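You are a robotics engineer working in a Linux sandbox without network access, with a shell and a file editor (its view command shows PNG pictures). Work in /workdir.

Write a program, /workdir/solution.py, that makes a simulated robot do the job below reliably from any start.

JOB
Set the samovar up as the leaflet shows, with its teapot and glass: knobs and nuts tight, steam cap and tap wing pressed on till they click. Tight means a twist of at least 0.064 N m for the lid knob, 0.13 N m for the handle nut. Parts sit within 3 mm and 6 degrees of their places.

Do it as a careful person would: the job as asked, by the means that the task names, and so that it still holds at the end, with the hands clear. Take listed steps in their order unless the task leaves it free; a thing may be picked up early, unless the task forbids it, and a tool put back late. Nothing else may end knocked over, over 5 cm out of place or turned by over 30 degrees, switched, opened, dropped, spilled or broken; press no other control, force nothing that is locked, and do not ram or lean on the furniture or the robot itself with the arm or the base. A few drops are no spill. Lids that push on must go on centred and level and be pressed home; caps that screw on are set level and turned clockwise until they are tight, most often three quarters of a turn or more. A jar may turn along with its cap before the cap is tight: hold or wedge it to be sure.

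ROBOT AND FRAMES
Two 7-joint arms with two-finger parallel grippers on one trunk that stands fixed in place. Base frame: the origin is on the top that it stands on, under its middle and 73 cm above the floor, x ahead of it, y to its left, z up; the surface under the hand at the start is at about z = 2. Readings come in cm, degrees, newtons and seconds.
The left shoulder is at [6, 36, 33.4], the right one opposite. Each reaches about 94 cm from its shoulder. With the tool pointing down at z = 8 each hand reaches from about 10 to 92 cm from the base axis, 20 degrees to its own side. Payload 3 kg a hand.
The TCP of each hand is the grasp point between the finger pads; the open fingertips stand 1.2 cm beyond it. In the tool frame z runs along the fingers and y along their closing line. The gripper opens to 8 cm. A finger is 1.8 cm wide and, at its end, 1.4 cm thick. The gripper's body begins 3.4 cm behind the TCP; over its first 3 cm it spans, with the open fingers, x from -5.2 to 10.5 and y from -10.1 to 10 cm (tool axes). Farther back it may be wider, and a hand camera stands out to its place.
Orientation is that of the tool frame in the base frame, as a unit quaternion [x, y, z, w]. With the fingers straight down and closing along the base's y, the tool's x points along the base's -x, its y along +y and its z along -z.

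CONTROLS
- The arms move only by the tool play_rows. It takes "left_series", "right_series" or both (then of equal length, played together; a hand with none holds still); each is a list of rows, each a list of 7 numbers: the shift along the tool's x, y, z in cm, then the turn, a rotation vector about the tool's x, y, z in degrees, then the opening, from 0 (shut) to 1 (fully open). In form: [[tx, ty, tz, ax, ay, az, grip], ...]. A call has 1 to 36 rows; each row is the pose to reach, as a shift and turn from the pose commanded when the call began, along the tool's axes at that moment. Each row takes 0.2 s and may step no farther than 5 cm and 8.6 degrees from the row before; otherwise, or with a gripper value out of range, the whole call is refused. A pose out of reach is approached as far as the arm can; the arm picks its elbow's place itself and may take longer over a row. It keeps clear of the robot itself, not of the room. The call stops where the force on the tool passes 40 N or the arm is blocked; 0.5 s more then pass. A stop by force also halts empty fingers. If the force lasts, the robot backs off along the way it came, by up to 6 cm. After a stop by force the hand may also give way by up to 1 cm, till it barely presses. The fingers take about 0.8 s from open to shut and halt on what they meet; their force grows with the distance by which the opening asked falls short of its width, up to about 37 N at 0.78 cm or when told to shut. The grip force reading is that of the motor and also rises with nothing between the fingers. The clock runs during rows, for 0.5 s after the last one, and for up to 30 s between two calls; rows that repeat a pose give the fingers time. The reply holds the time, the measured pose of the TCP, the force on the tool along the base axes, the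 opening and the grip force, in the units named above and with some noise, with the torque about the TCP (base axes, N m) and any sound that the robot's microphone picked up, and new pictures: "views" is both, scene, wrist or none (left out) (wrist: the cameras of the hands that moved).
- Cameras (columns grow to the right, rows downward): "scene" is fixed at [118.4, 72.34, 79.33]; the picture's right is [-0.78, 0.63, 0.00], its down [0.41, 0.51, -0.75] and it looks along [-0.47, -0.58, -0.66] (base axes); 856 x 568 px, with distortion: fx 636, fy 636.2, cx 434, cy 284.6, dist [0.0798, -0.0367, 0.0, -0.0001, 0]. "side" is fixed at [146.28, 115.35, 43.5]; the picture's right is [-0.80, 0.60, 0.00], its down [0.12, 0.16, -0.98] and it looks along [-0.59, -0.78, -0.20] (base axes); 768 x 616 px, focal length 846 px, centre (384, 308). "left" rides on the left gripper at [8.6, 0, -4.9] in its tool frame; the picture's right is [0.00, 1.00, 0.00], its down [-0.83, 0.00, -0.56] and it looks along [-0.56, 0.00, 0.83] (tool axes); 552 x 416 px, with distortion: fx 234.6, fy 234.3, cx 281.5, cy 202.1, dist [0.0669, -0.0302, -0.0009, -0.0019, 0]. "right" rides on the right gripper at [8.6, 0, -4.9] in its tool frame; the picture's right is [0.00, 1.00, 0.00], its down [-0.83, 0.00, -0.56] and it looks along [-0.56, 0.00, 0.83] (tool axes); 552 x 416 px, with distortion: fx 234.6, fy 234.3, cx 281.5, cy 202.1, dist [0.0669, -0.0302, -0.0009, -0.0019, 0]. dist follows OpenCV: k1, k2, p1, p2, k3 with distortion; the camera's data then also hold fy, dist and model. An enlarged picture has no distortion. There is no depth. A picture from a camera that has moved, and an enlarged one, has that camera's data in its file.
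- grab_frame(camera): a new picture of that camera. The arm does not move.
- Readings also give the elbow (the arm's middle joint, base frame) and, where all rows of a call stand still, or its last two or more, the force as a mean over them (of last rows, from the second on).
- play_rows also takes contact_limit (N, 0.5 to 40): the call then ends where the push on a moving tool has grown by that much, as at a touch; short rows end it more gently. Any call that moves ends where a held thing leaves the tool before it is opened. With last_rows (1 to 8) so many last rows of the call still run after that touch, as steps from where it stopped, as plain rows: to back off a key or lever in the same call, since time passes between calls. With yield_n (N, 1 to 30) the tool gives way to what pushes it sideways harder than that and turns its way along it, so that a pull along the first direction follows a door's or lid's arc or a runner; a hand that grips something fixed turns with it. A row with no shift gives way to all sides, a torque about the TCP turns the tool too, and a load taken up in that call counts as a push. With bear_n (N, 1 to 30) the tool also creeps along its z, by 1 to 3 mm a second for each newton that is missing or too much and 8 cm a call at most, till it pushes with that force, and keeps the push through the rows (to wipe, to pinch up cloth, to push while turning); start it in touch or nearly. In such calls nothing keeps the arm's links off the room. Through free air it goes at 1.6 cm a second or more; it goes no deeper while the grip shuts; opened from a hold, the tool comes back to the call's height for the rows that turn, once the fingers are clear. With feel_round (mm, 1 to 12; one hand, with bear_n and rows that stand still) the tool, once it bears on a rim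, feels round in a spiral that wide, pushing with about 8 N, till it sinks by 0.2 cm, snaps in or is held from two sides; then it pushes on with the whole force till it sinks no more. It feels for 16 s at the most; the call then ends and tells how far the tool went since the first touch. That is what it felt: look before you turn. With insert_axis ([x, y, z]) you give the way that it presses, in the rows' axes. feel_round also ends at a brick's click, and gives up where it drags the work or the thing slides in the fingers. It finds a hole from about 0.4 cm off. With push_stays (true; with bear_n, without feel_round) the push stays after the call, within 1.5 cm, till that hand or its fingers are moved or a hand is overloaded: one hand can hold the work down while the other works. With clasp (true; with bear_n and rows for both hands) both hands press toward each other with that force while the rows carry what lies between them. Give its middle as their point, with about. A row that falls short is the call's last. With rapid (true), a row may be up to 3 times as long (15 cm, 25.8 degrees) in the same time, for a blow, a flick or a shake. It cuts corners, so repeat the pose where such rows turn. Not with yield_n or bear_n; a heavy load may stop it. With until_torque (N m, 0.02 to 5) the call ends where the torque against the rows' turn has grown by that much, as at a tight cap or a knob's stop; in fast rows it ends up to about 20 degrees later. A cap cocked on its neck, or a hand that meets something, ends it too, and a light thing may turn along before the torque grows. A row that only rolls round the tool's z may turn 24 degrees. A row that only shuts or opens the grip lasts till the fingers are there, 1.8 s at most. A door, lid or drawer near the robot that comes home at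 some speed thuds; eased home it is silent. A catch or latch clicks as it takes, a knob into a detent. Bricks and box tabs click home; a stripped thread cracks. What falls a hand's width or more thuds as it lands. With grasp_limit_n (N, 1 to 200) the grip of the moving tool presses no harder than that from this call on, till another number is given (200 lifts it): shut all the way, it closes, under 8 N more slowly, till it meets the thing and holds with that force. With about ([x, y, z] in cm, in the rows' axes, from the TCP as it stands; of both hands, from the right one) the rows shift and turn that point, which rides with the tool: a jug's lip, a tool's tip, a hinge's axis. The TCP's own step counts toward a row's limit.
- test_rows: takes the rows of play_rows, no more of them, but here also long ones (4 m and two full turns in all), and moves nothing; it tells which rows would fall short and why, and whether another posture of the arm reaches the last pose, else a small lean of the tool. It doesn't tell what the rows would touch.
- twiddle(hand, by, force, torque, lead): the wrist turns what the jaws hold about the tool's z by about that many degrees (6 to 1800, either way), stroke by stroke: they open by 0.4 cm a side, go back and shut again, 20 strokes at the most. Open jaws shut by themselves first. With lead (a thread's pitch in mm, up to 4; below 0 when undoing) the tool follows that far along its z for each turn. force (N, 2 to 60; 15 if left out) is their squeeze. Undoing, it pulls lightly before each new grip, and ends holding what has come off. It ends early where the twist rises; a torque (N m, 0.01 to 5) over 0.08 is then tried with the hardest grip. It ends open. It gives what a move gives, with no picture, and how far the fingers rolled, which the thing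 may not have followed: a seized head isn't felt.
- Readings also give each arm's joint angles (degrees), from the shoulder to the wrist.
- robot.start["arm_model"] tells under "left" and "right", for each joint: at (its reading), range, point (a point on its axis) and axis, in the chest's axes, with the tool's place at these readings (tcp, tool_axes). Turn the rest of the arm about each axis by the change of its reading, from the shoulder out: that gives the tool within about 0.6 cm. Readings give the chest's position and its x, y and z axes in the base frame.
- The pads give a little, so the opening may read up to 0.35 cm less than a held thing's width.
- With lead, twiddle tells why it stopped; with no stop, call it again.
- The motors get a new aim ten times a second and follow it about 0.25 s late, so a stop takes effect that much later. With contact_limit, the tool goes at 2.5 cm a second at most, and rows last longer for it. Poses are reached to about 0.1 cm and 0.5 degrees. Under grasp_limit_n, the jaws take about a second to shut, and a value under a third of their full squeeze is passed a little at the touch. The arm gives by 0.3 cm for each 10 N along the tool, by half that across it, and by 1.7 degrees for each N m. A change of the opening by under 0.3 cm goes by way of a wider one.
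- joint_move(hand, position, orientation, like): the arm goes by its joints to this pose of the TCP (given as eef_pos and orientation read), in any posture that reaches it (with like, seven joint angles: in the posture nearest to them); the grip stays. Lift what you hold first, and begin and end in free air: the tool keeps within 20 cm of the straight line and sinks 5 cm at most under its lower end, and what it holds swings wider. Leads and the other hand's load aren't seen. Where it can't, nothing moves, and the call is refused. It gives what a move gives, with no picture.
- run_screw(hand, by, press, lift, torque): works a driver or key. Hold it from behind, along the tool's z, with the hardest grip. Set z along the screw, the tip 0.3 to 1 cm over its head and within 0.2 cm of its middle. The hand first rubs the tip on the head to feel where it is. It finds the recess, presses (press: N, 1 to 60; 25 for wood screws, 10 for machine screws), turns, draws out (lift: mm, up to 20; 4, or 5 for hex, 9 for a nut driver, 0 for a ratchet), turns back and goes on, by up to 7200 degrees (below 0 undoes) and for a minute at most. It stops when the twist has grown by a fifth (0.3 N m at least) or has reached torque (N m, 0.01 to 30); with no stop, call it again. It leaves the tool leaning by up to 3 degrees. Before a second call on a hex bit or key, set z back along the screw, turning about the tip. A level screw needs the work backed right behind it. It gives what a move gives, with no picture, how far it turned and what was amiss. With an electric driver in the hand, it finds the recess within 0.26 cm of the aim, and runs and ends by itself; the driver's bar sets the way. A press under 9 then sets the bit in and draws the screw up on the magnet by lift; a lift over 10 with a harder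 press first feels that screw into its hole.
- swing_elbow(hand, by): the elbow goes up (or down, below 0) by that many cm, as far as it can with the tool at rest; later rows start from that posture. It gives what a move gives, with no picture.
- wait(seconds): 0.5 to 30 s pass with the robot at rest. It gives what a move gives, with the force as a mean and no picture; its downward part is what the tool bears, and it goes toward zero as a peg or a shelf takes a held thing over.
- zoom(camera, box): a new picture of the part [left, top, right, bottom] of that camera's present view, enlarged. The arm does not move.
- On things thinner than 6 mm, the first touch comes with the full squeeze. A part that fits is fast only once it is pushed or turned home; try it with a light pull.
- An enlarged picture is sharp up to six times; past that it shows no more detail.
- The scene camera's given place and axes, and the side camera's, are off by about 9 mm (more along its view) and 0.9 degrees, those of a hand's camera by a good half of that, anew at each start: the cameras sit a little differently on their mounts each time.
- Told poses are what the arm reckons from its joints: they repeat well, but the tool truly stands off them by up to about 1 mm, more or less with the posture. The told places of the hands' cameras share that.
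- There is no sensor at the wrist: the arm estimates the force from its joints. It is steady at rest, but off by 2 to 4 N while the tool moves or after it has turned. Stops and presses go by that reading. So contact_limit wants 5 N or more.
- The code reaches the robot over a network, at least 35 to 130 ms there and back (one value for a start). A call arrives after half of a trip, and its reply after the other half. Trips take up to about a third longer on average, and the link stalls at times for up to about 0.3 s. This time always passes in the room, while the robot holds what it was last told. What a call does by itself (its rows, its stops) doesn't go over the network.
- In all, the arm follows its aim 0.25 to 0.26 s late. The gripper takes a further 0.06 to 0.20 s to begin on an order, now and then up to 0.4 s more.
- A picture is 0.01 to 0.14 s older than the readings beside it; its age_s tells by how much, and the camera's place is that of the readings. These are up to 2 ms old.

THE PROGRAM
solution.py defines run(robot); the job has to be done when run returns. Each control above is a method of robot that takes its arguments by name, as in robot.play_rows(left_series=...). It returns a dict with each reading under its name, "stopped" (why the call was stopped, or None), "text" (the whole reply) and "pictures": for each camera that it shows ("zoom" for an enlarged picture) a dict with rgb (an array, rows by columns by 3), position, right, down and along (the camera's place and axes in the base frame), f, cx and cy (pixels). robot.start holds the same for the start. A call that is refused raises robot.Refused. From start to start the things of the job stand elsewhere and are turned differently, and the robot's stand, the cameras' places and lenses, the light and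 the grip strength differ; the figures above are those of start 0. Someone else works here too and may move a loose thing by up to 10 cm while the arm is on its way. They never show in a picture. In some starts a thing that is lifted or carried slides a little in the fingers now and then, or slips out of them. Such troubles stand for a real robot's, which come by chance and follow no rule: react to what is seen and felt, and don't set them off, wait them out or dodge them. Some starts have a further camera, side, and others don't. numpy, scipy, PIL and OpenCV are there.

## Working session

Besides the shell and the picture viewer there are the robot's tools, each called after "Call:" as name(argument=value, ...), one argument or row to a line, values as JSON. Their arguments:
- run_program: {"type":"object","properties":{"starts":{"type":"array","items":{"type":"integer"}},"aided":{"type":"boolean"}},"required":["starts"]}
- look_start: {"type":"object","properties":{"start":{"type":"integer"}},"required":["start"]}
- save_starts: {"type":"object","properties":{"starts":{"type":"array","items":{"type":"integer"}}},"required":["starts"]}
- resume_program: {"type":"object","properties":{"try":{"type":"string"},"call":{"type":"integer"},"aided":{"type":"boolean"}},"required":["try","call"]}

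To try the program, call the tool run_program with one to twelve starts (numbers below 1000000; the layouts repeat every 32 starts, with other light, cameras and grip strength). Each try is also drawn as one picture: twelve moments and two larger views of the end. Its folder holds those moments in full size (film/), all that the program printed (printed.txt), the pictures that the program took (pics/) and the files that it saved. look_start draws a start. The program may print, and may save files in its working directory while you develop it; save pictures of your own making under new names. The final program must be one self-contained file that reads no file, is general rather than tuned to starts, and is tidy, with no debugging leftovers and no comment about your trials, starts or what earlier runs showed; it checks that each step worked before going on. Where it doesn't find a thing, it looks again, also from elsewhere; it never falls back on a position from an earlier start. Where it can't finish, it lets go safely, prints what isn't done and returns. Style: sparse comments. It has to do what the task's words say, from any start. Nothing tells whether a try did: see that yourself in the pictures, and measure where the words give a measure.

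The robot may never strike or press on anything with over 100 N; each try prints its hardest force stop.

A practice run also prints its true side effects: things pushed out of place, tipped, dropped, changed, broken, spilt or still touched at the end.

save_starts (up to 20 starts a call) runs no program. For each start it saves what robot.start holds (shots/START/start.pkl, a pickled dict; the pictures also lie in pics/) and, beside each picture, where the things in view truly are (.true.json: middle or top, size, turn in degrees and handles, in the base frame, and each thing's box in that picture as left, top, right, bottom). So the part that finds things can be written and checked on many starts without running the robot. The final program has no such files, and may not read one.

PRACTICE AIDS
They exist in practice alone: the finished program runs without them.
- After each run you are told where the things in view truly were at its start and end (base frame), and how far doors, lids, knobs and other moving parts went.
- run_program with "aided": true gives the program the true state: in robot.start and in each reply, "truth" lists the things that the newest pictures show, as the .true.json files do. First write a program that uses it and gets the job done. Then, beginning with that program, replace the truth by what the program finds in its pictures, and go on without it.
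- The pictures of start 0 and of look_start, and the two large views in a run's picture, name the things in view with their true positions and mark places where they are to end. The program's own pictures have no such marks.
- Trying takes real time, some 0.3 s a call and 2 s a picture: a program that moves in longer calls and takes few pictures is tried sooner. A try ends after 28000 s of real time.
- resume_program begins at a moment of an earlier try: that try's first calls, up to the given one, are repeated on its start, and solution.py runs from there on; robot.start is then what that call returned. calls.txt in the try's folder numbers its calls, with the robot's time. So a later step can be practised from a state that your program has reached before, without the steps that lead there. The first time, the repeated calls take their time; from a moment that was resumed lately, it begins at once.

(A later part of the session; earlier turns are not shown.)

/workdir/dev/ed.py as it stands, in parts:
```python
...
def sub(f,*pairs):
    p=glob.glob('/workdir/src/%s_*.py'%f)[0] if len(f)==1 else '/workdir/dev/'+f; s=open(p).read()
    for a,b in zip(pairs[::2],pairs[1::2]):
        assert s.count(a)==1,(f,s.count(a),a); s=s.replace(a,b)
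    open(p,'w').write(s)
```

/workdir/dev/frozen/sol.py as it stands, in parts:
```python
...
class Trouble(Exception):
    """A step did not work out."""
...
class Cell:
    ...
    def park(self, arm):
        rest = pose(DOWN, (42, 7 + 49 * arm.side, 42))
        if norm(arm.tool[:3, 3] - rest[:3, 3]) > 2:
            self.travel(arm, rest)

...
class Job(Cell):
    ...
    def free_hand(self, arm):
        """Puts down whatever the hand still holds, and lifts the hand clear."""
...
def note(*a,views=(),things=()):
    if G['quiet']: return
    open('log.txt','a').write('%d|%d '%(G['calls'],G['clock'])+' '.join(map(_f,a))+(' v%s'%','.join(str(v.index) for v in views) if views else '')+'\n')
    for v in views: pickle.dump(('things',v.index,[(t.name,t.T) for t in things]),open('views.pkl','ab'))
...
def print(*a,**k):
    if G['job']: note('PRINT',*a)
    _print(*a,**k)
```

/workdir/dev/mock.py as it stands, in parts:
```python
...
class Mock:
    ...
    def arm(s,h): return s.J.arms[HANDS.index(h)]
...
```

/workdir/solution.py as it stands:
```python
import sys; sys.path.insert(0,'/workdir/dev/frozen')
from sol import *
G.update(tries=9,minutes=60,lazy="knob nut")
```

Call:
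run_program(
  starts=[10,4,3],
)

```text
start 10: the program ran to its end; ended at 1311 s after 869 calls; force stops 0; side effects: none; picture: runs/029_start10/film.png
truly, at the start (base frame, cm): samovar body middle [67.5, 6.0, 10.4], turned -91.0 degrees; fire tube middle [66.5, -43.4, 3.9], turned 178.0 degrees; samovar lid middle [53.3, -19.9, 4.2], turned 64.0 degrees; handle grip middle [86.9, -6.3, 4.0], turned -166.0 degrees; handle grip middle [79.9, -13.4, 4.8], turned 15.0 degrees; samovar crown middle [48.9, 35.4, 3.9], turned -4.0 degrees; tap spindle middle [48.7, 15.4, 4.1], turned 122.0 degrees; small teapot middle [61.1, 39.3, 6.3], turned -180.0 degrees; tea strainer middle [66.6, 18.7, 4.2], turned 160.0 degrees; small teapot lid middle [75.3, 38.6, 4.4], turned 27.0 degrees; glass holder middle [85.7, 44.5, 4.6], turned 136.0 degrees; waisted tea glass middle [66.1, 31.1, 6.4], turned -171.0 degrees; lid knob middle [54.3, -7.9, 3.2], turned -10.0 degrees; handle nut middle [84.0, -33.2, 3.7], turned -37.0 degrees; lid knob middle [87.9, -25.2, 3.2], turned -67.0 degrees; handle nut middle [87.6, 4.4, 2.9], turned 138.0 degrees
truly, at the end (base frame, cm): samovar body middle [67.0, 4.8, 10.4], turned -91.0 degrees; fire tube middle [71.9, 4.7, 15.3], turned -72.0 degrees; samovar lid middle [71.9, 4.8, 19.2], turned -91.0 degrees; handle grip middle [71.8, -5.4, 15.8], turned -103.0 degrees; handle grip middle [72.1, 14.9, 15.8], turned -118.0 degrees; samovar crown middle [71.9, 4.7, 23.3], turned -5.0 degrees; tap spindle middle [62.0, 4.9, 11.8], turned -9.0 degrees; small teapot middle [71.9, 4.6, 28.1], turned -91.0 degrees; tea strainer middle [72.0, 4.6, 29.8], turned -21.0 degrees; small teapot lid middle [72.1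, 4.6, 32.9], turned 26.0 degrees; glass holder middle [57.9, -1.9, 4.4], turned -91.0 degrees; waisted tea glass middle [57.9, -1.0, 6.7], turned 178.0 degrees; lid knob middle [72.0, 9.4, 20.4], turned -56.0 degrees; handle nut middle [72.1, 14.9, 19.3], turned -75.0 degrees; lid knob middle [71.8, 0.2, 20.4], turned -32.0 degrees; handle nut middle [71.8, -5.5, 19.3], turned -169.0 degrees

start 4: the program ran to its end; ended at 896 s after 625 calls; force stops 0; side effects: none; picture: runs/029_start4/film.png
truly, at the start (base frame, cm): samovar body middle [65.9, -3.9, 10.4], turned -91.0 degrees; fire tube middle [48.7, -14.8, 9.5], turned -75.0 degrees; samovar lid middle [54.0, -25.9, 4.2], turned 6.0 degrees; handle grip middle [63.4, -18.7, 4.8], turned 81.0 degrees; handle grip middle [55.7, -35.1, 4.8], turned 116.0 degrees; samovar crown middle [49.8, 18.3, 3.9], turned 68.0 degrees; tap spindle middle [68.9, 45.1, 4.1], turned -51.0 degrees; small teapot middle [61.1, 34.3, 6.3], turned 180.0 degrees; tea strainer middle [77.9, 22.5, 5.0], turned -142.0 degrees; small teapot lid middle [82.5, 13.1, 3.6], turned -1.0 degrees; glass holder middle [83.2, 32.6, 4.6], turned -152.0 degrees; waisted tea glass middle [75.0, 34.3, 6.4], turned -107.0 degrees; lid knob middle [65.9, -41.2, 3.2], turned -55.0 degrees; handle nut middle [84.1, -16.9, 2.9], turned 177.0 degrees; lid knob middle [84.6, -24.5, 4.0], turned 82.0 degrees; handle nut middle [86.1, -5.5, 2.9], turned 107.0 degrees
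truly, at the end (base frame, cm): samovar body middle [64.0, -0.7, 10.4], turned -106.0 degrees; fire tube middle [68.8, -2.1, 15.3], turned -91.0 degrees; samovar lid middle [68.7, -2.2, 19.2], turned -108.0 degrees; handle grip middle [65.9, -11.8, 15.8], turned -65.0 degrees; handle grip middle [71.6, 7.6, 15.8], turned 99.0 degrees; samovar crown middle [68.7, -2.1, 23.3], turned 72.0 degrees; tap spindle middle [59.2, 0.7, 11.8], turned -137.0 degrees; small teapot middle [68.8, -2.1, 28.1], turned -107.0 degrees; tea strainer middle [68.8, -2.1, 29.8], turned -139.0 degrees; small teapot lid middle [68.8, -2.1, 32.9], turned 3.0 degrees; glass holder middle [53.4, -4.7, 4.4], turned -108.0 degrees; waisted tea glass middle [53.7, -3.7, 6.7], turned -113.0 degrees; lid knob middle [70.1, 2.2, 20.4], turned -107.0 degrees; handle nut middle [71.6, 7.7, 19.3], turned -168.0 degrees; lid knob middle [67.2, -6.5, 20.4], turned 31.0 degrees; handle nut middle [65.9, -11.9, 19.3], turned -159.0 degrees

start 3: the program ran to its end; ended at 845 s after 577 calls; force stops 0; side effects: none; picture: runs/029_start3/film.png
truly, at the start (base frame, cm): samovar body middle [66.8, 4.4, 10.4], turned 90.0 degrees; fire tube middle [81.5, -33.5, 10.3], turned -167.0 degrees; samovar lid middle [56.3, -22.7, 4.2], turned -43.0 degrees; handle grip middle [87.3, -20.4, 3.0], turned -81.0 degrees; handle grip middle [78.5, -26.1, 4.8], turned 46.0 degrees; samovar crown middle [46.9, 27.5, 3.9], turned -80.0 degrees; tap spindle middle [50.0, 12.5, 4.1], turned -120.0 degrees; small teapot middle [61.1, 39.3, 6.3], turned 180.0 degrees; tea strainer middle [79.5, 32.7, 5.0], turned 55.0 degrees; small teapot lid middle [84.5, 18.3, 3.6], turned -5.0 degrees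; glass holder middle [74.4, 54.6, 3.8], turned 31.0 degrees; waisted tea glass middle [80.2, 43.1, 6.4], turned -76.0 degrees; lid knob middle [81.6, -17.0, 4.0], turned 116.0 degrees; handle nut middle [71.6, -26.5, 3.7], turned 125.0 degrees; lid knob middle [86.5, -0.4, 3.2], turned -11.0 degrees; handle nut middle [74.9, -41.1, 2.9], turned 45.0 degrees
truly, at the end (base frame, cm): samovar body middle [66.8, 4.4, 10.4], turned 90.0 degrees; fire tube middle [61.8, 4.5, 15.3], turned -167.0 degrees; samovar lid middle [61.8, 4.5, 19.2], turned 89.0 degrees; handle grip middle [61.9, 14.6, 15.8], turned 81.0 degrees; handle grip middle [61.8, -5.7, 15.8], turned 36.0 degrees; samovar crown middle [61.9, 4.5, 23.3], turned -81.0 degrees; tap spindle middle [71.9, 4.4, 11.8], turned -170.0 degrees; small teapot middle [61.9, 4.4, 28.1], turned 89.0 degrees; tea strainer middle [61.8, 4.4, 29.8], turned 55.0 degrees; small teapot lid middle [61.8, 4.4, 32.9], turned -5.0 degrees; glass holder middle [75.8, 11.2, 4.4], turned 89.0 degrees; waisted tea glass middle [75.8, 10.2, 6.7], turned -96.0 degrees; lid knob middle [61.8, -0.1, 20.4], turned -166.0 degrees; handle nut middle [61.8, -5.8, 19.3], turned 74.0 degrees; lid knob middle [61.9, 9.1, 20.4], turned 124.0 degrees; handle nut middle [61.8, 14.6, 19.3], turned -124.0 degrees
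```

```bash
cd /workdir; dev/sm 10 4 3 | cut -c1-900
```

```text
--10
69|50 SCENE peg mat 0 (68,-24), cup mat 0 (69,34), body 76 (72,6), lid 89 (53,-20), teapot 88 (61,39), tube 75 (66,-43) t90, potlid 109 (75,39), glass
70|82 tube stage [67.00 -21.77 17.80] t180 right cost 4.78 pitch -45 w 3.80 yaw 92 135
189|256 knob stage [66.00 -15.77 2.80] t0 right cost 4.89 pitch -15 w 1.90 yaw 0 90
259|370 grip stage [64.00 -15.77 2.80] t0 right cost 5.93 pitch 45 w 2.34 yaw -120 -45
298|433 nut stage [50.00 -7.77 2.00] t0 right cost 6.32 pitch -7 w 1.86 yaw 50 135
348|518 body stage [63.62 1.46 2.00] t0 left cost 14.67 pitch 30 w 5.44 yaw -90 -88
356|566 slid [0.58 0.82 0.28 -0.33 0.25 -0.48] [15.90 9.50 0.90] 5.38 expect [63.62 1.46] -178.62
420|625 SURVEY LACKS []
420|625 body stage [65.87 0.33 2.00] t0 right cost 6.08 pitch 0 w 5.44 yaw 38 46
436|681 slid [-0.04 0.49 -0.05 -0.41 0.08 -0.74] [-7.50 7.10 2.70] 5.28 expect [65.87 0.33] -173.71
490|729 SURVEY LACKS []
490|729 nut stage [62.93 -22.73 2.90] t5 left cost 12.56 pitch 45 w 1.86 yaw 119 -225
538|824 strainer stage [59.20 -22.80 5.40] t90 left cost 13.93 pitch -82 w 5.20 yaw -98 -180
559|861 body stage [72.48 6.00 2.00] t0 left cost 17.51 pitch 30 w 5.44 yaw -84 -90
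569|884 slid [-0.63 -0.71 -0.44 0.65 -0.34 0.10] [-18.10 -10.40 4.70] 5.40 expect [72.48 6.00] 179.34
629|935 SURVEY LACKS []
726|1088 strainer stage [61.00 -17.71 2.80] t0 right cost 5.50 pitch 60 w 5.20 yaw -1 -45
800|1199 holder stage [54.00 20.29 2.00] t0 left cost 4.81 pitch 30 w 4.20 yaw -170 -89
869|1311 END
--4
72|54 SCENE peg mat 0 (69,-29), cup mat 0 (69,30), body 72 (71,-4), lid 90 (54,-26), tube 82 (49,-15), teapot 77 (61,34), potlid 91 (83,13), glass 80 
251|338 nut stage [64.90 -26.70 3.73] t90 right cost 25.35 pitch 105 w 1.86 yaw -90 0
264|363 nut stage [59.13 -21.83 2.99] t11 right cost 8.35 pitch 60 w 1.86 yaw 0 -45
308|428 body stage [68.41 -1.71 2.00] t0 right cost 4.93 pitch 0 w 5.44 yaw 38 24
316|474 slid [-0.21 -0.34 -0.06 0.27 -0.18 -0.36] [10.20 -3.90 -0.20] 5.30 expect [68.41 -1.71] 164.46
375|525 SURVEY LACKS []
375|525 nut stage [66.00 -25.73 2.80] t0 right cost 7.42 pitch 45 w 1.86 yaw -110 -45
445|652 short [-0.07 -0.04 0.39 0 0 0] [37.60 23.60 -2.80 114.00 -14.00 35.10 -119.70]
625|896 END
--3
70|54 SCENE peg mat 0 (69,-24), cup mat 0 (69,34), body 60 (62,4), lid 92 (56,-23), tube 80 (82,-33), teapot 75 (61,39), potlid 92 (84,18), strainer 9
177|240 knob stage [66.00 -17.96 2.80] t0 right cost 8.45 pitch 45 w 1.90 yaw 239 -45
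247|350 grip stage [62.00 -20.75 6.87] t174 right cost 7.17 pitch -45 w 2.34 yaw 189 90
314|455 nut stage [66.00 -18.96 2.80] t0 right cost 3.64 pitch 7 w 1.86 yaw 69 45
577|844 END
```

```bash
cd /workdir; cat src/i_find.py src/e_vision.py; cat dev/build.py
```

```text
# ---------------------------------------------------------------- finding things

BY_SIZE = [["teapot", "lid", "tube"], ["crown", "potlid", "strainer", "holder", "glass"],
           ["grip", "wing", "spindle", "knob", "nut", "cap"]]
REDNESS, YELLOWNESS = np.float32([1, -2, 1]), np.float32([0, 1, -1])
TINTS = {**dict.fromkeys(SHAPES, (-0.1, 0.45)), **dict.fromkeys(["teapot", "potlid"], (-1.5, -0.15)),
         **dict.fromkeys(["body", "lid", "crown", "wing", "spindle", "nut"], (0.65, 2.5))}


def middle_value(stack):
    """The median along the first axis, leaving out NaN."""
    stack = np.sort(stack, 0)
    return np.take_along_axis(stack, np.isfinite(stack).sum(0, keepdims=True) // 2, 0)[0]


@functools.lru_cache(None)
def template(shape, solids, direction):
    P, D = shape.edges(shape.middle + 42 * unit(direction), shape.radius / 9, solids)
    some = np.linspace(0, len(P) - 1, min(len(P), 40)).astype(int)
    return P[some] - shape.middle, D[some]


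class EdgeMap:
    """How much better than by chance a view bears out an edge of each direction at each spot."""

    def __init__(self, view, point):
        self.view = view
        shrink = min(1.0, 11 / view.scale(point))
        gx, gy = gradients(cv2.resize(view.rgb, None, fx=shrink, fy=shrink, interpolation=cv2.INTER_AREA))
        a, b = dot(gx, gx) - dot(gy, gy), 2 * dot(gx, gy)
        slope, normal = np.sqrt(np.hypot(a, b)), np.arctan2(b, a) / 2
        v, u = np.indices(slope.shape, np.float32)
        beside = [cv2.remap(slope, u + s * np.cos(normal), v + s * np.sin(normal), cv2.INTER_LINEAR) for s in (1, -1)]
        grain = 0.002 + 2 * float(np.median(slope[::4, ::4]))
        ridge = np.where(slope >= np.maximum(*beside), np.maximum(slope - grain, 0) / (slope + 0.015), 0)
        layers = []
        for k in range(8):
            near = cv2.dilate(ridge * (np.abs(np.cos(normal - k * np.pi / 8)) > 0.945), np.ones((3, 3), np.uint8))
            near = cv2.resize(np.maximum(near, 0.6 * cv2.dilate(near, np.ones((3, 3), np.uint8))), None, fx=0.5, fy=0.5)
            layers.append(near - cv2.blur(near, (11, 11)))
        self.layers = (100 * np.stack(layers, -1)).astype(np.int8)
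        self.shrink, self.strong = shrink / 2, self.layers.max(-1) > 33
        self.open = np.pad(np.ones(np.array(self.layers.shape[:2]) - 2, np.uint8), 1)
        for shape, T in view.fingers:
            self.cover(shape, T)

    def cells(self, P, offsets=np.zeros((1, 3))):
        """The flat index of the cell that shows each point, moved by each offset."""
        view, (rows, columns) = self.view, self.open.shape
        lens = view.camera[:3, :3] @ np.c_[np.r_[np.eye(2) * view.f, [view.centre + 0.5]] * self.shrink, UP]
        u, v, w = (np.add.outer(a, b) for a, b in zip(np.float32(offsets @ lens).T, np.float32((P - view.eye) @ lens).T))
        return (v / w).clip(0, rows - 1).astype(np.int32) * columns + (u / w).clip(0, columns - 1).astype(np.int32)

    def cover(self, shape, T):
        """Takes a known thing out of the picture."""
        for solid, hull in zip(shape.solids, shape.hulls):
            outline = cv2.convexHull((self.view.project(apply(T, hull.points[hull.vertices])) * self.shrink).round().astype(np.int32))
            if solid is not getattr(shape, "sheet", None):
                cv2.fillConvexPoly(self.open, outline, 0)
            cv2.polylines(self.open, [outline], True, 0, 2)
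        self.layers *= self.open[..., None].view(np.int8)

    def busy(self, P):
        density = cv2.blur(self.strong * self.open * np.float32(1), (23, 23))
        cells = self.cells(P)[0]
        return (density.take(cells) > 0.07) * self.open.take(cells), self.open.take(cells)

    def agreement(self, shape, solids, R, middles):
        """For the shape's middle at each place: the evidence for its outline, and how much of that is in sight."""
        sums = np.zeros((2, len(middles)))
        inside = np.flatnonzero(self.view.shows(self.view.project(middles), -20))
        directions = np.round(4 * unit(self.view.eye - middles[inside]) @ R).astype(int)
        _, firsts, group = np.unique(directions @ [81, 9, 1], return_index=True, return_inverse=True)
        for k, first in enumerate(firsts):
            P, D = (A @ R.T for A in template(shape, solids, tuple(directions[first])))
            some = inside[group == k]
            run = self.view.project(middles[some[0]] + P + 0.01 * D) - self.view.project(middles[some[0]] + P)
            layer = np.round(np.arctan2(run[:, 0], -run[:, 1]) * 8 / np.pi).astype(np.int32) % 8
            cells = self.cells(middles[some], P)
            sums[:, some] = self.layers.take(cells * 8 + layer[:, None]).sum(0) / 100, self.open.take(cells).sum(0)
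        return sums / 40


def leanings(tilts, step, span=360):
    return [rot(level(turn), tilt) for tilt in tilts for turn in np.arange(0.0, span, step)]


class Finder:
    """Searches views of a part of the table for the things that the scene lacks."""

    def __init__(self, scene, views, low, high):
        self.scene, self.hints = scene, []
        self.spots = grid(np.arange(low[0], high[0], 0.35), np.arange(low[1], high[1], 0.35), [TABLE + 1.5])
        self.maps = [EdgeMap(v, v.eye + v.camera[:3, 2] * (TABLE - v.eye[2]) / min(v.camera[2, 2], -0.3)) for v in views]
        self.cover(scene.things)

    def cover(self, things):
        for edges, thing in itertools.product(self.maps, things):
            edges.cover(thing.shape, thing.T)
        busy, seen = np.sum([edges.busy(self.spots) for edges in self.maps], 0)
        self.busy = self.spots[busy > 0.55 * seen]

    def score(self, shape, solids, R, middles):
        evidence, seen = sum(edges.agreement(shape, solids, R, middles) for edges in self.maps)
        return evidence / (seen + 0.6)

    def resting(self, shape, R, spots):
        """The shape's middle where it would rest over each spot."""
        if isinstance(shape, Deck):
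            return spots * [1, 1, 0] + UP * TABLE + shape.middle
        P = (shape.cloud - shape.middle) @ R.T
        feet = P[np.unique((P @ (0.12 * level(np.arange(0, 360, 45.0)) - UP).T).argmax(0))]
        return np.c_[spots[:, :2], (self.scene.ground(spots[:, None] + feet) - feet[:, 2]).max(1)]

    def guesses(self, name, stage, spots, count):
        shape, found = SHAPES[name], []
        solids = shape.solids if name == "wing" else shape.core
        for R, spin in itertools.product(attitudes(name, stage), range(0, 180, 30 if name == "wing" else 180)):
            R = R @ rot("z", spin)
            middles = self.resting(shape, R, spots)
            scores = self.score(shape, solids, R, middles)
            for _ in range(min(count, len(scores))):
                i = scores.argmax()
                found.append((scores[i], R, middles[i]))
                scores[norm(middles - middles[i]) < 1.5] = -1
        kept = []
        for score, R, middle in sorted(found, key=lambda f: -f[0]):
            if len(kept) < count and not any(norm(middle - m) < 1.5 and angle(R[:, 2], S[:, 2]) < 40 for _, S, m in kept):
                kept.append((score, R, middle))
        return [self.weigh(Thing(name, pose(R, middle - R @ shape.middle))) for score, R, middle in kept if score > 0.05]

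    def spun(self, shape, T):
        turns = rot("z", np.arange(0, 360, min(6, 35 / shape.radius)))
        middle = apply(T, [shape.middle])
        return T @ pose(max(turns, key=lambda R: self.score(shape, shape.trim, T[:3, :3] @ R, middle)[0]))

    def showing(self, thing):
        """For each place that was looked from, the view that shows the most of the thing."""
        cloud, best = thing.cloud[::7], {}
        for share, view in sorted(((m.open.take(m.cells(cloud)).mean(), m.view) for m in self.maps), key=lambda s: s[0]):
            if share > 0.35:
                best[tuple(view.eye.round())] = view
        return list(best.values())

    def weigh(self, thing):
        """Fits a guess to the views and notes how credible it is."""
        shape = thing.shape
        if shape.trim:
            thing.T = self.spun(shape, thing.T)
        views = self.showing(thing)
        free = freedom([0.2, 0.2, 0], [0, 0, 1]) if thing.name == "body" else freedom(0.22, [6, 6, 4 * bool(shape.trim)], thing.T[:3, :3])
        thing.T, support = fit(alone(shape), thing.T, views, free, 0.7, self.scene.others())
        thing.credit = 0.0
        if support:
            tint = middle_value(np.concatenate([view.colours(thing.cloud) for view in views]) @ YELLOWNESS)
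            score = self.score(shape, shape.solids, thing.T[:3, :3], thing.middle[None])[0]
            thing.credit = support + score - abs(tint - np.clip(tint, *TINTS[thing.name]))
        return thing

    def shaken(self, thing):
        """The most credible pose near a doubtful one, for things that lean on others or hang over an edge."""
        middle = pose(p=thing.shape.middle)
        for size in (22, 15, 9):
            if 0.3 < thing.credit < 0.7 and thing.loose:
                poses = [thing.T @ middle @ pose(rot(axis, turn)) @ inv(middle) for axis in "xyz" for turn in (size, -size)]
                poses += [shifted(thing.T, UP * rise / 24) for rise in (size, -size)]
                thing = max([thing, *(self.weigh(Thing(thing.name, T)) for T in poses)], key=lambda t: t.credit)
        return thing

    def second_thoughts(self, thing):
        """The most credible of all the ways that the thing could rest in about its place."""
        spots = self.spots[norm(self.spots[:, :2] - thing.middle[:2]) < 1.5]
        rivals = [g for stage in (1, 2) if thing.credit < 0.75 and thing.loose for g in self.guesses(thing.name, stage, spots, stage)]
        thing = max([thing, *rivals], key=lambda t: t.credit - 0.02 * (t is not thing))
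        rivals = [self.weigh(Thing(thing.name, thing.T @ thing.shape.flip))] if thing.tilt > 45 else []
        return max([thing, *rivals], key=lambda t: t.credit)

    def search(self, names):
        """Adds to the scene those of the named things that it lacks and the views show."""
        guesses = []
        for stage, enough in enumerate((0.6, 0.6, 0.5)):
            for name in filter(self.scene.lacks, names):
                spots = self.spots if SHAPES[name].radius > 7.5 else self.busy
                guesses += self.guesses(name, stage, spots, self.scene.lacks(name) + 2 + stage)
            found = []
            for thing in sorted(guesses, key=lambda t: -t.credit):
                if stage == 2 and self.scene.lacks(thing.name) and not self.scene.taken(thing):
                    thing = self.shaken(thing)
                if thing.credit > enough and self.scene.lacks(thing.name) and not self.scene.taken(thing):
                    found.append(self.second_thoughts(thing))
                    self.scene.things.append(found[-1])
            if found:
                self.cover(found)
        self.hints += [t for t in guesses if self.scene.lacks(t.name) and t.credit > 0.25 and not self.scene.taken(t)]


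def attitudes(name, stage):
    """The ways that a thing may rest: upright, then leaning, then lying or upside down."""
    step = 360 / np.ceil(7 * SHAPES[name].radius + 8)
    lying = leanings({"lid": [], "wing": [100, 125], "potlid": [130]}.get(name, [90]), step, 180 if name in REVERSIBLE else 360)
    return [[np.eye(3)], leanings([9], 60) + leanings([18], 36), lying + [DOWN] * (name not in REVERSIBLE)][stage]


def find_mats(views):
    P = grid(np.arange(40, 96, 0.25), np.arange(-64, 64, 0.25), [MAT]).reshape(224, 512, 3)
    red = middle_value([view.colours(P) @ REDNESS for view in views]) > 0.3
    _, labels, stats, _ = cv2.connectedComponentsWithStats(cv2.morphologyEx(np.uint8(red), cv2.MORPH_OPEN, np.ones((7, 7))))
    patches = [P[labels == k][:, :2] for k in np.argsort(-stats[1:, cv2.CC_STAT_AREA])[:2] + 1]
    for name, patch in zip(("peg mat", "cup mat"), sorted(patches, key=lambda p: p[:, 1].mean())):
        centre, (a, b), turn = cv2.minAreaRect(np.float32(patch))
        T = pose(rot("z", wrap(2 * turn + 180 * (a < b)) / 2), (*centre, TABLE))
        yield Thing(name, fit(alone(SHAPES[name]), T, views, freedom([0.5, 0.4, 0], [0, 0, 1.5]), 1.2)[0])


def find_wall(views, mat):
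    """The wall stands just beyond the table's right edge."""
    across = np.arange(-72, mat.T[1, 3] - 13, 0.25)
    P = grid(np.arange(66, 86, 0.5), across, [TABLE]).reshape(-1, len(across), 3)
    tint = middle_value(middle_value([view.colours(P) @ YELLOWNESS for view in views]))
    return across[np.nan_to_num(tint[2:] - tint[:-2]).argmax() + 1] - 1.2


def true_up(arms, views, scene):
    """Turns each camera about its TCP and shifts the mats and the body till all views of them agree."""
    for reach in (0.5, 0.25):
        matches = []
        for (i, thing), view in itertools.product(enumerate(scene.things), views):
            P, D = sight(view, thing.shape, thing.T, scene.others(thing), 7)
            if len(P) > 10:
                B = np.zeros((6, 2 + len(scene.things), 3))
                B[3:, arms.index(view.arm)] = 0.4 * view.tool[:3, :3]
                B[:, 2 + i] = freedom([0.3, 0.3, 0], [0, 0, 0.5])
                B[:3, 2 + i, 2] = np.radians(0.5) * np.cross(UP, view.tool[:3, 3] - thing.middle)
                matches.append((Match(view, P, D, view.tool[:3, 3], reach), B.reshape(6, -1)))
        x = np.zeros(6 + 3 * len(scene.things))
        for width in np.geomspace(reach / 2, 0.06, 8):
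            terms = [(B, *match.equations(B @ x, width)) for match, B in matches]
            x = np.linalg.solve(20 * np.eye(len(x)) + sum(B.T @ A @ B for B, A, _ in terms), sum(B.T @ b for B, _, b in terms))
        for arm, turn in zip(arms, x.reshape(-1, 3)):
            arm.mount = pose(rot(turn, -0.4 * norm(turn))) @ arm.mount
        for thing, (dx, dy, turn) in zip(scene.things, x.reshape(-1, 3)[2:]):
            thing.T = shifted(thing.T @ pose(rot("z", 0.5 * turn)), [0.3 * dx, 0.3 * dy, 0])
        for view in views:
            view.camera = view.tool @ view.arm.mount
# ---------------------------------------------------------------- pictures and edge fitting

class View:
    """An undistorted picture with its camera's pose."""

    def __init__(self, picture, camera=None):
        rgb, self.f = picture["rgb"], picture["f"]
        self.centre = np.array([picture["cx"], picture["cy"]]) - 0.5
        if "dist" in picture:
            K = np.array([[self.f, 0, self.centre[0]], [0, self.f, self.centre[1]], [0, 0, 1]])
            rgb = cv2.undistort(rgb, K + np.diag([0, picture["fy"] - self.f, 0]), np.array(picture["dist"], float), None, K)
        self.rgb, self.size = rgb, np.array(rgb.shape[1::-1])
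        self.camera = told_camera(picture) if camera is None else camera
        self.fingers = []

    @property
    def eye(self):
        return self.camera[:3, 3]

    def project(self, P):
        Q = (P - self.eye) @ self.camera[:3, :3]
        return Q[..., :2] * (self.f / np.maximum(Q[..., 2:], 0.1)) + self.centre

    def shows(self, uv, margin=3):
        return ((uv >= margin) & (uv <= self.size - 1 - margin)).all(-1)

    def scale(self, point):
        return self.f / max((point - self.eye) @ self.camera[:3, 2], 3.0)

    def colours(self, P):
        """Logarithmic colour at each point; NaN outside the picture."""
        uv = self.project(P)
        u, v = np.moveaxis(np.clip(uv + 0.5, 0, self.size - 1).astype(int), -1, 0)
        return np.where(self.shows(uv, 0)[..., None], np.log(self.rgb[v, u].astype(np.float32) + 4), np.float32("nan"))

    def profiles(self, uv, normals, reach):
        """Strength of edges that run across each normal, at each pixel along it."""
        low, high = np.maximum(uv.min(0) - reach - 4, 0).astype(int), (uv.max(0) + reach + 6).astype(int)
        at = (uv[:, None] - low + normals[:, None] * np.arange(-reach, reach + 1)[:, None]).astype(np.float32)
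        slopes = gradients(self.rgb[low[1]:high[1], low[0]:high[0]])
        gx, gy = (cv2.remap(g, at[..., 0], at[..., 1], cv2.INTER_LINEAR) for g in slopes)
        nx, ny = normals[:, 0, None, None], normals[:, 1, None, None]
        return np.maximum(norm(gx * nx + gy * ny) - 1.3 * norm(gy * nx - gx * ny), 0)


def gradients(rgb):
    tone = cv2.GaussianBlur(np.log(rgb.astype(np.float32) + 25), (0, 0), 0.8)
    return cv2.Scharr(tone, -1, 1, 0, scale=1 / 32), cv2.Scharr(tone, -1, 0, 1, scale=1 / 32)


def told_camera(picture):
    axes = np.c_[picture["right"], picture["down"], picture["along"]]
    return pose(Rotation.from_matrix(axes).as_matrix(), picture["position"])


def sight(view, shape, T, others=(), spacing=5):
    """The edges of a shape at T that the view shows past the other things, in the base frame."""
    step = max(spacing / view.scale(apply(T, shape.middle)), shape.radius / 90)
    P, D = shape.edges(apply(inv(T), view.eye), step)
    P, D = apply(T, P), D @ T[:3, :3].T
    seen = view.shows(view.project(P))
    for other, place in [*others, *view.fingers]:
        if not other.clear and seen.any():
            back = inv(place)
            seen[seen] = ~other.hides(apply(back, P[seen]), apply(back, view.eye))
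    return P[seen], D[seen]


class Match:
    """The picture's edges near a model's edges, and how a small motion about the pivot shifts the model's."""

    def __init__(self, view, P, D, pivot, reach):
        self.scale = view.scale(P.mean(0))
        self.reach = int(np.clip(reach * self.scale, 4, 90)) + 2
        uv = view.project(P)
        normals = unit(view.project(P + 0.01 * D) - uv)[:, ::-1] * [1, -1]
        pull = np.stack([dot(view.project(P + 0.01 * e) - uv, normals) for e in np.eye(3)], 1) * 100
        self.J = np.c_[pull, np.radians(np.cross(P - pivot, pull))]
        g = view.profiles(uv, normals, self.reach)
        before, here, after = g[:, :-2], g[:, 1:-1], g[:, 2:]
        self.ridge = np.where((here >= before) & (here > after), np.maximum(here - 0.004, 0) / (here + 0.035), 0)
        rows, best = np.arange(len(g))[:, None], np.argsort(-self.ridge, 1)[:, :6]
        fine = (after - before) / np.maximum(2 * (2 * here - before - after), 1e-6)
        self.offsets = best + 1 - self.reach + np.clip(fine[rows, best], -0.5, 0.5)
        self.strength = self.ridge[rows, best]

    def votes(self, motions, blur):
        width = max(blur * self.scale, 1.0)
        s = np.arange(-self.reach, self.reach + 1)
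        field = (self.strength[..., None] ** 2 * np.exp(-0.5 * ((s - self.offsets[..., None]) / width) ** 2)).max(1)
        some = np.arange(0, len(field), 1 + len(field) // 300)
        at = np.clip(self.J[some] @ motions.T + self.reach + 0.5, 0, 2 * self.reach).astype(int)
        return field[some[:, None], at].mean(0) * len(field)

    def equations(self, motion, blur):
        width = max(blur * self.scale, 0.9)
        residual = self.offsets - (self.J @ motion)[:, None]
        w = self.strength ** 2 * np.exp(-0.5 * (residual / width) ** 2)
        w /= (w.sum(1, keepdims=True) + 0.25) * width ** 2
        return self.J.T @ (self.J * w.sum(1)[:, None]), self.J.T @ (w * self.offsets).sum(1)

    def support(self, motion):
        residual = self.offsets - (self.J @ motion)[:, None]
        return (self.strength * np.exp(-0.5 * (residual / max(0.035 * self.scale, 1.0)) ** 2)).max(1)


def freedom(shift, turn=0.0, axes=np.eye(3)):
    """Likely motions as columns: so far along and so many degrees about each of the axes."""
    sizes = np.r_[np.broadcast_to(shift, 3), np.broadcast_to(turn, 3)]
    return (np.kron(np.eye(2), axes) * sizes)[:, sizes > 0]


def fit(members, T, views, free, reach, others=(), rounds=3):
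    """Moves a rigid group of (shape, pose within the group) onto the views' edges. Gives the pose and its support."""
    support = 0.0
    pivot = apply(T @ members[0][1], members[0][0].middle)
    gone = np.zeros(free.shape[1])
    for turn in range(rounds):
        placed = [(shape, T @ place) for shape, place in members]
        matches = []
        for view in views:
            P, D = map(np.vstack, zip(*[sight(view, *m, [*others, *(o for o in placed if o is not m)]) for m in placed]))
            if len(P) > 10:
                matches.append(Match(view, P, D, pivot, reach))
        if not matches:
            return T, 0.0
        x, blur = np.zeros(free.shape[1]), reach / 2
        if turn == 0:
            tries = np.random.default_rng(0).normal(size=(2500, len(x))) * np.linspace(0, 1, 2500)[:, None] ** 0.3
            blur = reach / 6
            x = tries[np.argmax(sum(m.votes(tries @ free.T, blur) for m in matches) * (1 - 0.004 * dot(tries, tries)))]
        for width in np.geomspace(min(blur, 0.1), 0.022, 14):
            A, b = map(sum, zip(*[m.equations(free @ x, width) for m in matches]))
            x = np.linalg.solve(free.T @ A @ free / 20 + np.eye(len(x)), free.T @ b / 20 - gone)
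        gone += x
        motion = free @ x
        support = np.concatenate([m.support(motion) for m in matches]).mean()
        R = Rotation.from_rotvec(motion[3:], degrees=True).as_matrix()
        T = pose(R, pivot + motion[:3] - R @ pivot) @ T
        pivot = pivot + motion[:3]
        reach = max(reach / 3, 0.12)
    return T, support


def best_of(fits):
    return max(fits, key=lambda found: found[1])


def alone(shape):
    return [(shape, np.eye(4))]


def fingers(tool, gap):
    return [(FINGER, tool @ pose(rot("z", a)) @ pose(p=(0, gap / 2, 0))) for a in (0, 180)]
import glob,re,sys
def raw(): return '\n\n'.join(open(f).read() for f in sorted(glob.glob('/workdir/src/*.py')))
def source(): return raw()+'\n\n'+open('/workdir/dev/hooks.py').read()
def final():
    s=raw().replace('        if not job.sweeps:  #DBG\n    ','')
    return ''.join(l for l in s.splitlines(True) if not l.rstrip().endswith('#DBG'))
if __name__=='__main__':
    if sys.argv[1:]==['final']: open('/workdir/solution.py','w').write(final())
    else:
        open('/workdir/dev/frozen/sol.py','w').write(source())
        open('/workdir/solution.py','w').write("import sys; sys.path.insert(0,'/workdir/dev/frozen')\nfrom sol import *\nG.update(%s)\n"%','.join(sys.argv[1:]))
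```

```bash
cd /workdir/dev; cat hooks.py; cat ed.py; cat sm; grep -h "VERIFY cap\|VERIFY wing" ../runs/02[5-9]*/printed.txt | cut -c1-80; grep -h "press" ../runs/02[5-9]*/printed.txt | awk '{print $3}' | sort | uniq -c
```

```text
# debugging hooks, appended to the source in practice builds
import os,pickle,time,sys
np.set_printoptions(precision=2,suppress=True,linewidth=200); cv2.setNumThreads(1)
G=dict(calls=0,views=0,clock=0,job=None,quiet=False,stop=None,resume=None,lazy="",only={},tries=5,minutes=22,t0=time.time())
def vec(T): return np.r_[T[:3,3],rotvec(T[:3,:3])]
def _f(a): return '%.2f'%a if isinstance(a,float) else '['+' '.join('%.2f'%x for x in a)+']' if isinstance(a,np.ndarray) else str(a)
def note(*a,views=(),things=()):
    if G['quiet']: return
    open('log.txt','a').write('%d|%d '%(G['calls'],G['clock'])+' '.join(map(_f,a))+(' v%s'%','.join(str(v.index) for v in views) if views else '')+'\n')
    for v in views: pickle.dump(('things',v.index,[(t.name,t.T) for t in things]),open('views.pkl','ab'))
def dbg_view(v):
    v.index=G['views']; G['views']+=1; j=G['job']
    pickle.dump(('view',v.index,dict(png=cv2.imencode('.jpg',v.rgb,[1,97])[1],f=v.f,cx=v.centre[0]+.5,cy=v.centre[1]+.5,camera=v.camera,tool=v.tool,hand=v.arm.hand,fingers=[f[1] for f in v.fingers[:2]],tag=str(v.index),things=[],call=G['calls'],
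        scene=[(t.name,v.tool@v.arm.hold if t is v.arm.load else t.T) for t in j.scene.things])),open('views.pkl','ab'))
def dbg_call(arm,control,args,r):
    G['calls']+=1; G['clock']=r.get('clock',G['clock']); st=r.get('stopped')
    open('joints.txt','a').write(' '.join(map(str,[G['calls'],int(arm.side),G['clock'],*arm.read('joint angles'),*arm.read('elbow'),*arm.force,arm.gap]))+'\n')
    if time.time()-G['t0']>60*G['minutes']: raise SystemExit('watchdog')
    if r.get('heard') or (st and 'as much as was asked' not in st) or 'feel_round' in args:
        x=' '.join(l for l in r['text'].split('\n') if not l.startswith(('clock','left_','right_','chest','right joints','left joints','stops so')))
        note('  !',control,arm.tool[:3,3],x[:260] if 'feel_round' in args else '%s %s %s'%(r.get('heard'),st,r.get('fingers rolled','')))
def dbg_scene(job,old):
    note('SCENE',', '.join('%s %d (%.0f,%.0f)%s'%(t.name,100*t.credit,*t.middle[:2],' t%d'%t.tilt if t.tilt>1 else '') for t in job.scene.things if not getattr(t,'told',0)),'LACKS',[n for g in BY_SIZE for n in g if job.scene.lacks(n)],'cpu',time.process_time())
    for t in job.scene.things: t.told=1
def dbg_plan(p):
    final=p.final
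    note('PLAN',p.thing.name,'seat' if final else 'stage '+_f(p.goal[:3,3])+' t%d'%angle(p.goal[:3,2],UP),p.arm.hand,'cost',p.cost,'pitch',int(p.grasp.pitch),'w',p.grasp.width,'yaw',int(attitude(p.arm,p.thing.T@p.grasp.tool)[3]),int(attitude(p.arm,p.goal@p.grasp.tool)[3]),'cpu',int(time.process_time()))
class _P(pickle.Pickler):
    def persistent_id(s,o): return 'robot' if o is G['robot'] else next((n for n in SHAPES if SHAPES[n] is o),None) if isinstance(o,Shape) else None
class _U(pickle.Unpickler):
    def persistent_load(s,n): return G['robot'] if n=='robot' else SHAPES[n]
    def find_class(s,m,n): return globals()[n] if m in('sol','dbg') else super().find_class(m,n)
def dbg_start(robot,job,left):
    G['robot']=robot
    if robot.start['clock']>0:
        job,n,G['calls']=_U(open(G['resume'],'rb')).load(); left=STEPS[-n:]
        for a in job.arms: a.readings.update(robot.start)
    s=int(os.getcwd().split('start')[-1].split('_')[0])
    if isinstance(G['lazy'],dict): G['lazy']=G['lazy'].get(s,'')
    if s in G['only']: left=[STEPS[k] for k in G['only'][s]]
    G['job']=job; return job,left
def dbg_step(job,step):
    k=[s is step for s in STEPS].index(True)
    if G.get('k')==k or G['quiet']: return
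    G['k']=k; job.arms[0].call('wait',seconds=.5); note('==== STEP',k,step.name)
    _P(open('state%d.pkl'%k,'wb')).dump((job,len(STEPS)-k,G['calls']))
    if G['stop'] is not None and k>=G['stop'] or os.path.exists('STOP') or os.path.exists('/workdir/STOP'): raise SystemExit('stop')
def dbg_end(job): note('END cpu',time.process_time())
_print=print
def print(*a,**k):
    if G['job']: note('PRINT',*a)
    _print(*a,**k)
import glob
def sub(f,*pairs):
    p=glob.glob('/workdir/src/%s_*.py'%f)[0] if len(f)==1 else '/workdir/dev/'+f; s=open(p).read()
    for a,b in zip(pairs[::2],pairs[1::2]):
        assert s.count(a)==1,(f,s.count(a),a); s=s.replace(a,b)
    open(p,'w').write(s)
#!/bin/bash
# summary of the latest run of each start
for s in "$@"; do echo "--$s"; /workdir/dev/lg $s | grep -E "PRINT|stage|fault|short|replan|slid|END|feel|thud|SCENE" | grep -v "fault 0.10" | sed -E 's/SCENE peg mat.*LACKS/SURVEY LACKS/; s/ cpu [0-9.]+$//; s/PLAN //' | cut -c1-${W:-150}; done
```

```bash
cd /workdir; grep -h "VERIFY" runs/02[3-9]*/log.txt | tr -d '[]' | awk '{n[$3]++; a[$3]+=$4; if($4>m[$3])m[$3]=$4; z[$3]+=$5; if($5>zm[$3])zm[$3]=$5; if($5<zn[$3])zn[$3]=$5; if($6>t[$3])t[$3]=$6} END{for(k in n) print k,n[k],"xy max",m[k],"z mean",z[k]/n[k],zn[k],zm[k],"ang",t[k]}'; grep -h " press " runs/02[3-9]*/log.txt | awk '{print $3}' | sort | uniq -c; grep -h PRINT runs/02[3-9]*/log.txt | cut -d' ' -f3- | sort | uniq -c | sort -rn | cut -c1-160 | head -30
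```

```text
crown 11 xy max 0.11 z mean -0.0127273 -0.13 0.05 ang 
spindle 11 xy max 0.09 z mean -0.00545455 -0.06 0.04 ang 
cap 14 xy max 0.31 z mean 0.118571  0.19 ang 
strainer 10 xy max 0.09 z mean 0.035 -0.04 0.13 ang 
nut 24 xy max 0.20 z mean -0.05875 -0.64 0.07 ang 2.70
lid 18 xy max 0.11 z mean 0.0361111 -0.02 0.10 ang 0.89
wing 12 xy max 0.37 z mean 0.045 -0.06 0.16 ang 2.94
glass 12 xy max 0.26 z mean -0.065 -0.38 0.07 ang 
potlid 10 xy max 0.09 z mean 0.03 -0.07 0.09 ang 
tube 18 xy max 0.15 z mean 0.005 -0.10 0.09 ang 
holder 10 xy max 0.16 z mean 0.026 -0.10 0.10 ang 1.31
knob 29 xy max 0.68 z mean 0.0237931 -0.41 0.13 ang 
teapot 10 xy max 0.12 z mean 0.002 -0.04 0.05 ang 0.54
grip 24 xy max 0.10 z mean 0.0429167 -0.07 0.13 ang 
     11 15
      6 joint_move was refused: it found no way there; nothing moved; looking again
      3 the glass does not go onto the holder; looking again
      2 the teapot does not go onto the crown; looking again
      2 the right arm was held up; looking again
      2 Stopped: debug limit. Not done: knob, grip, grip, nut, nut, spindle, wing, crown, teapot, strainer, potlid, holder, glass.
      1 the wing slipped out of the fingers; looking again
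      1 the wing is not where it was; looking again
      1 the tube is not where it was; looking again
      1 the teapot is not where it was; looking again
      1 the strainer is not where it was; looking again
      1 the spindle is not where it was; looking again
      1 the samovar's body or a mat was not found; looking again
      1 the nut slipped out of the fingers; looking again
      1 the nut is not on the body; looking again
      1 the lid slipped out of the fingers; looking again
      1 the left arm was held up; looking again
      1 the knob is not where it was; looking again
      1 the holder is not where it was; looking again
      1 the grip slipped out of the fingers; looking again
      1 the grip is not where it was; looking again
      1 the crown slipped out of the fingers; looking again
      1 something slipped out of the right hand; looking again
      1 Stopped: debug limit. Not done: wing, crown, teapot, strainer, potlid, holder, glass.
      1 Stopped: debug limit. Not done: teapot, strainer, potlid, holder, glass.
      1 Stopped: debug limit. Not done: nut, spindle, wing, crown, teapot, strainer, potlid, holder, glass.
      1 Stopped: debug limit. Not done: glass.
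```

```bash
cd /workdir/dev; python - <<'EOF'
from ed import sub
sub('k','''            except Trouble as trouble:
                print(f"{trouble}; looking again")
''','''            except SETBACKS as trouble:
                if not isinstance(trouble, Trouble): note("PRINT", __import__("traceback").format_exc())  #DBG
                print(f"{trouble}; looking again")
''','''            raise Trouble(f"the {step.name} could not be fitted")
''','''            raise Trouble(f"the {step.name} could not be fitted")

    def withdraw(self, arm):
        for _ in range(4):
            with contextlib.suppress(*SETBACKS):
                if arm.load:
                    self.free_hand(arm)
                return self.park(arm)
        print(f"Not done: taking the {arm.hand} hand clear.")
''','''        with contextlib.suppress(Trouble):
            if arm.load:
                job.free_hand(arm)
            job.park(arm)
    dbg_end''','''        job.withdraw(arm)
    dbg_end''')
sub('f','''

class Arm:''','''

SETBACKS = (Trouble, ValueError, IndexError, cv2.error)


class Arm:''')
EOF
python build.py tries=9 minutes=70; timeout 500 python mock.py 12 | cut -c1-400
```

```text
12 63s sim 735 calls 406 jm 41: knob(0>0) l6 p7; holder(0>0) r7 p52 11s {'holder:hand': 0.0}
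```

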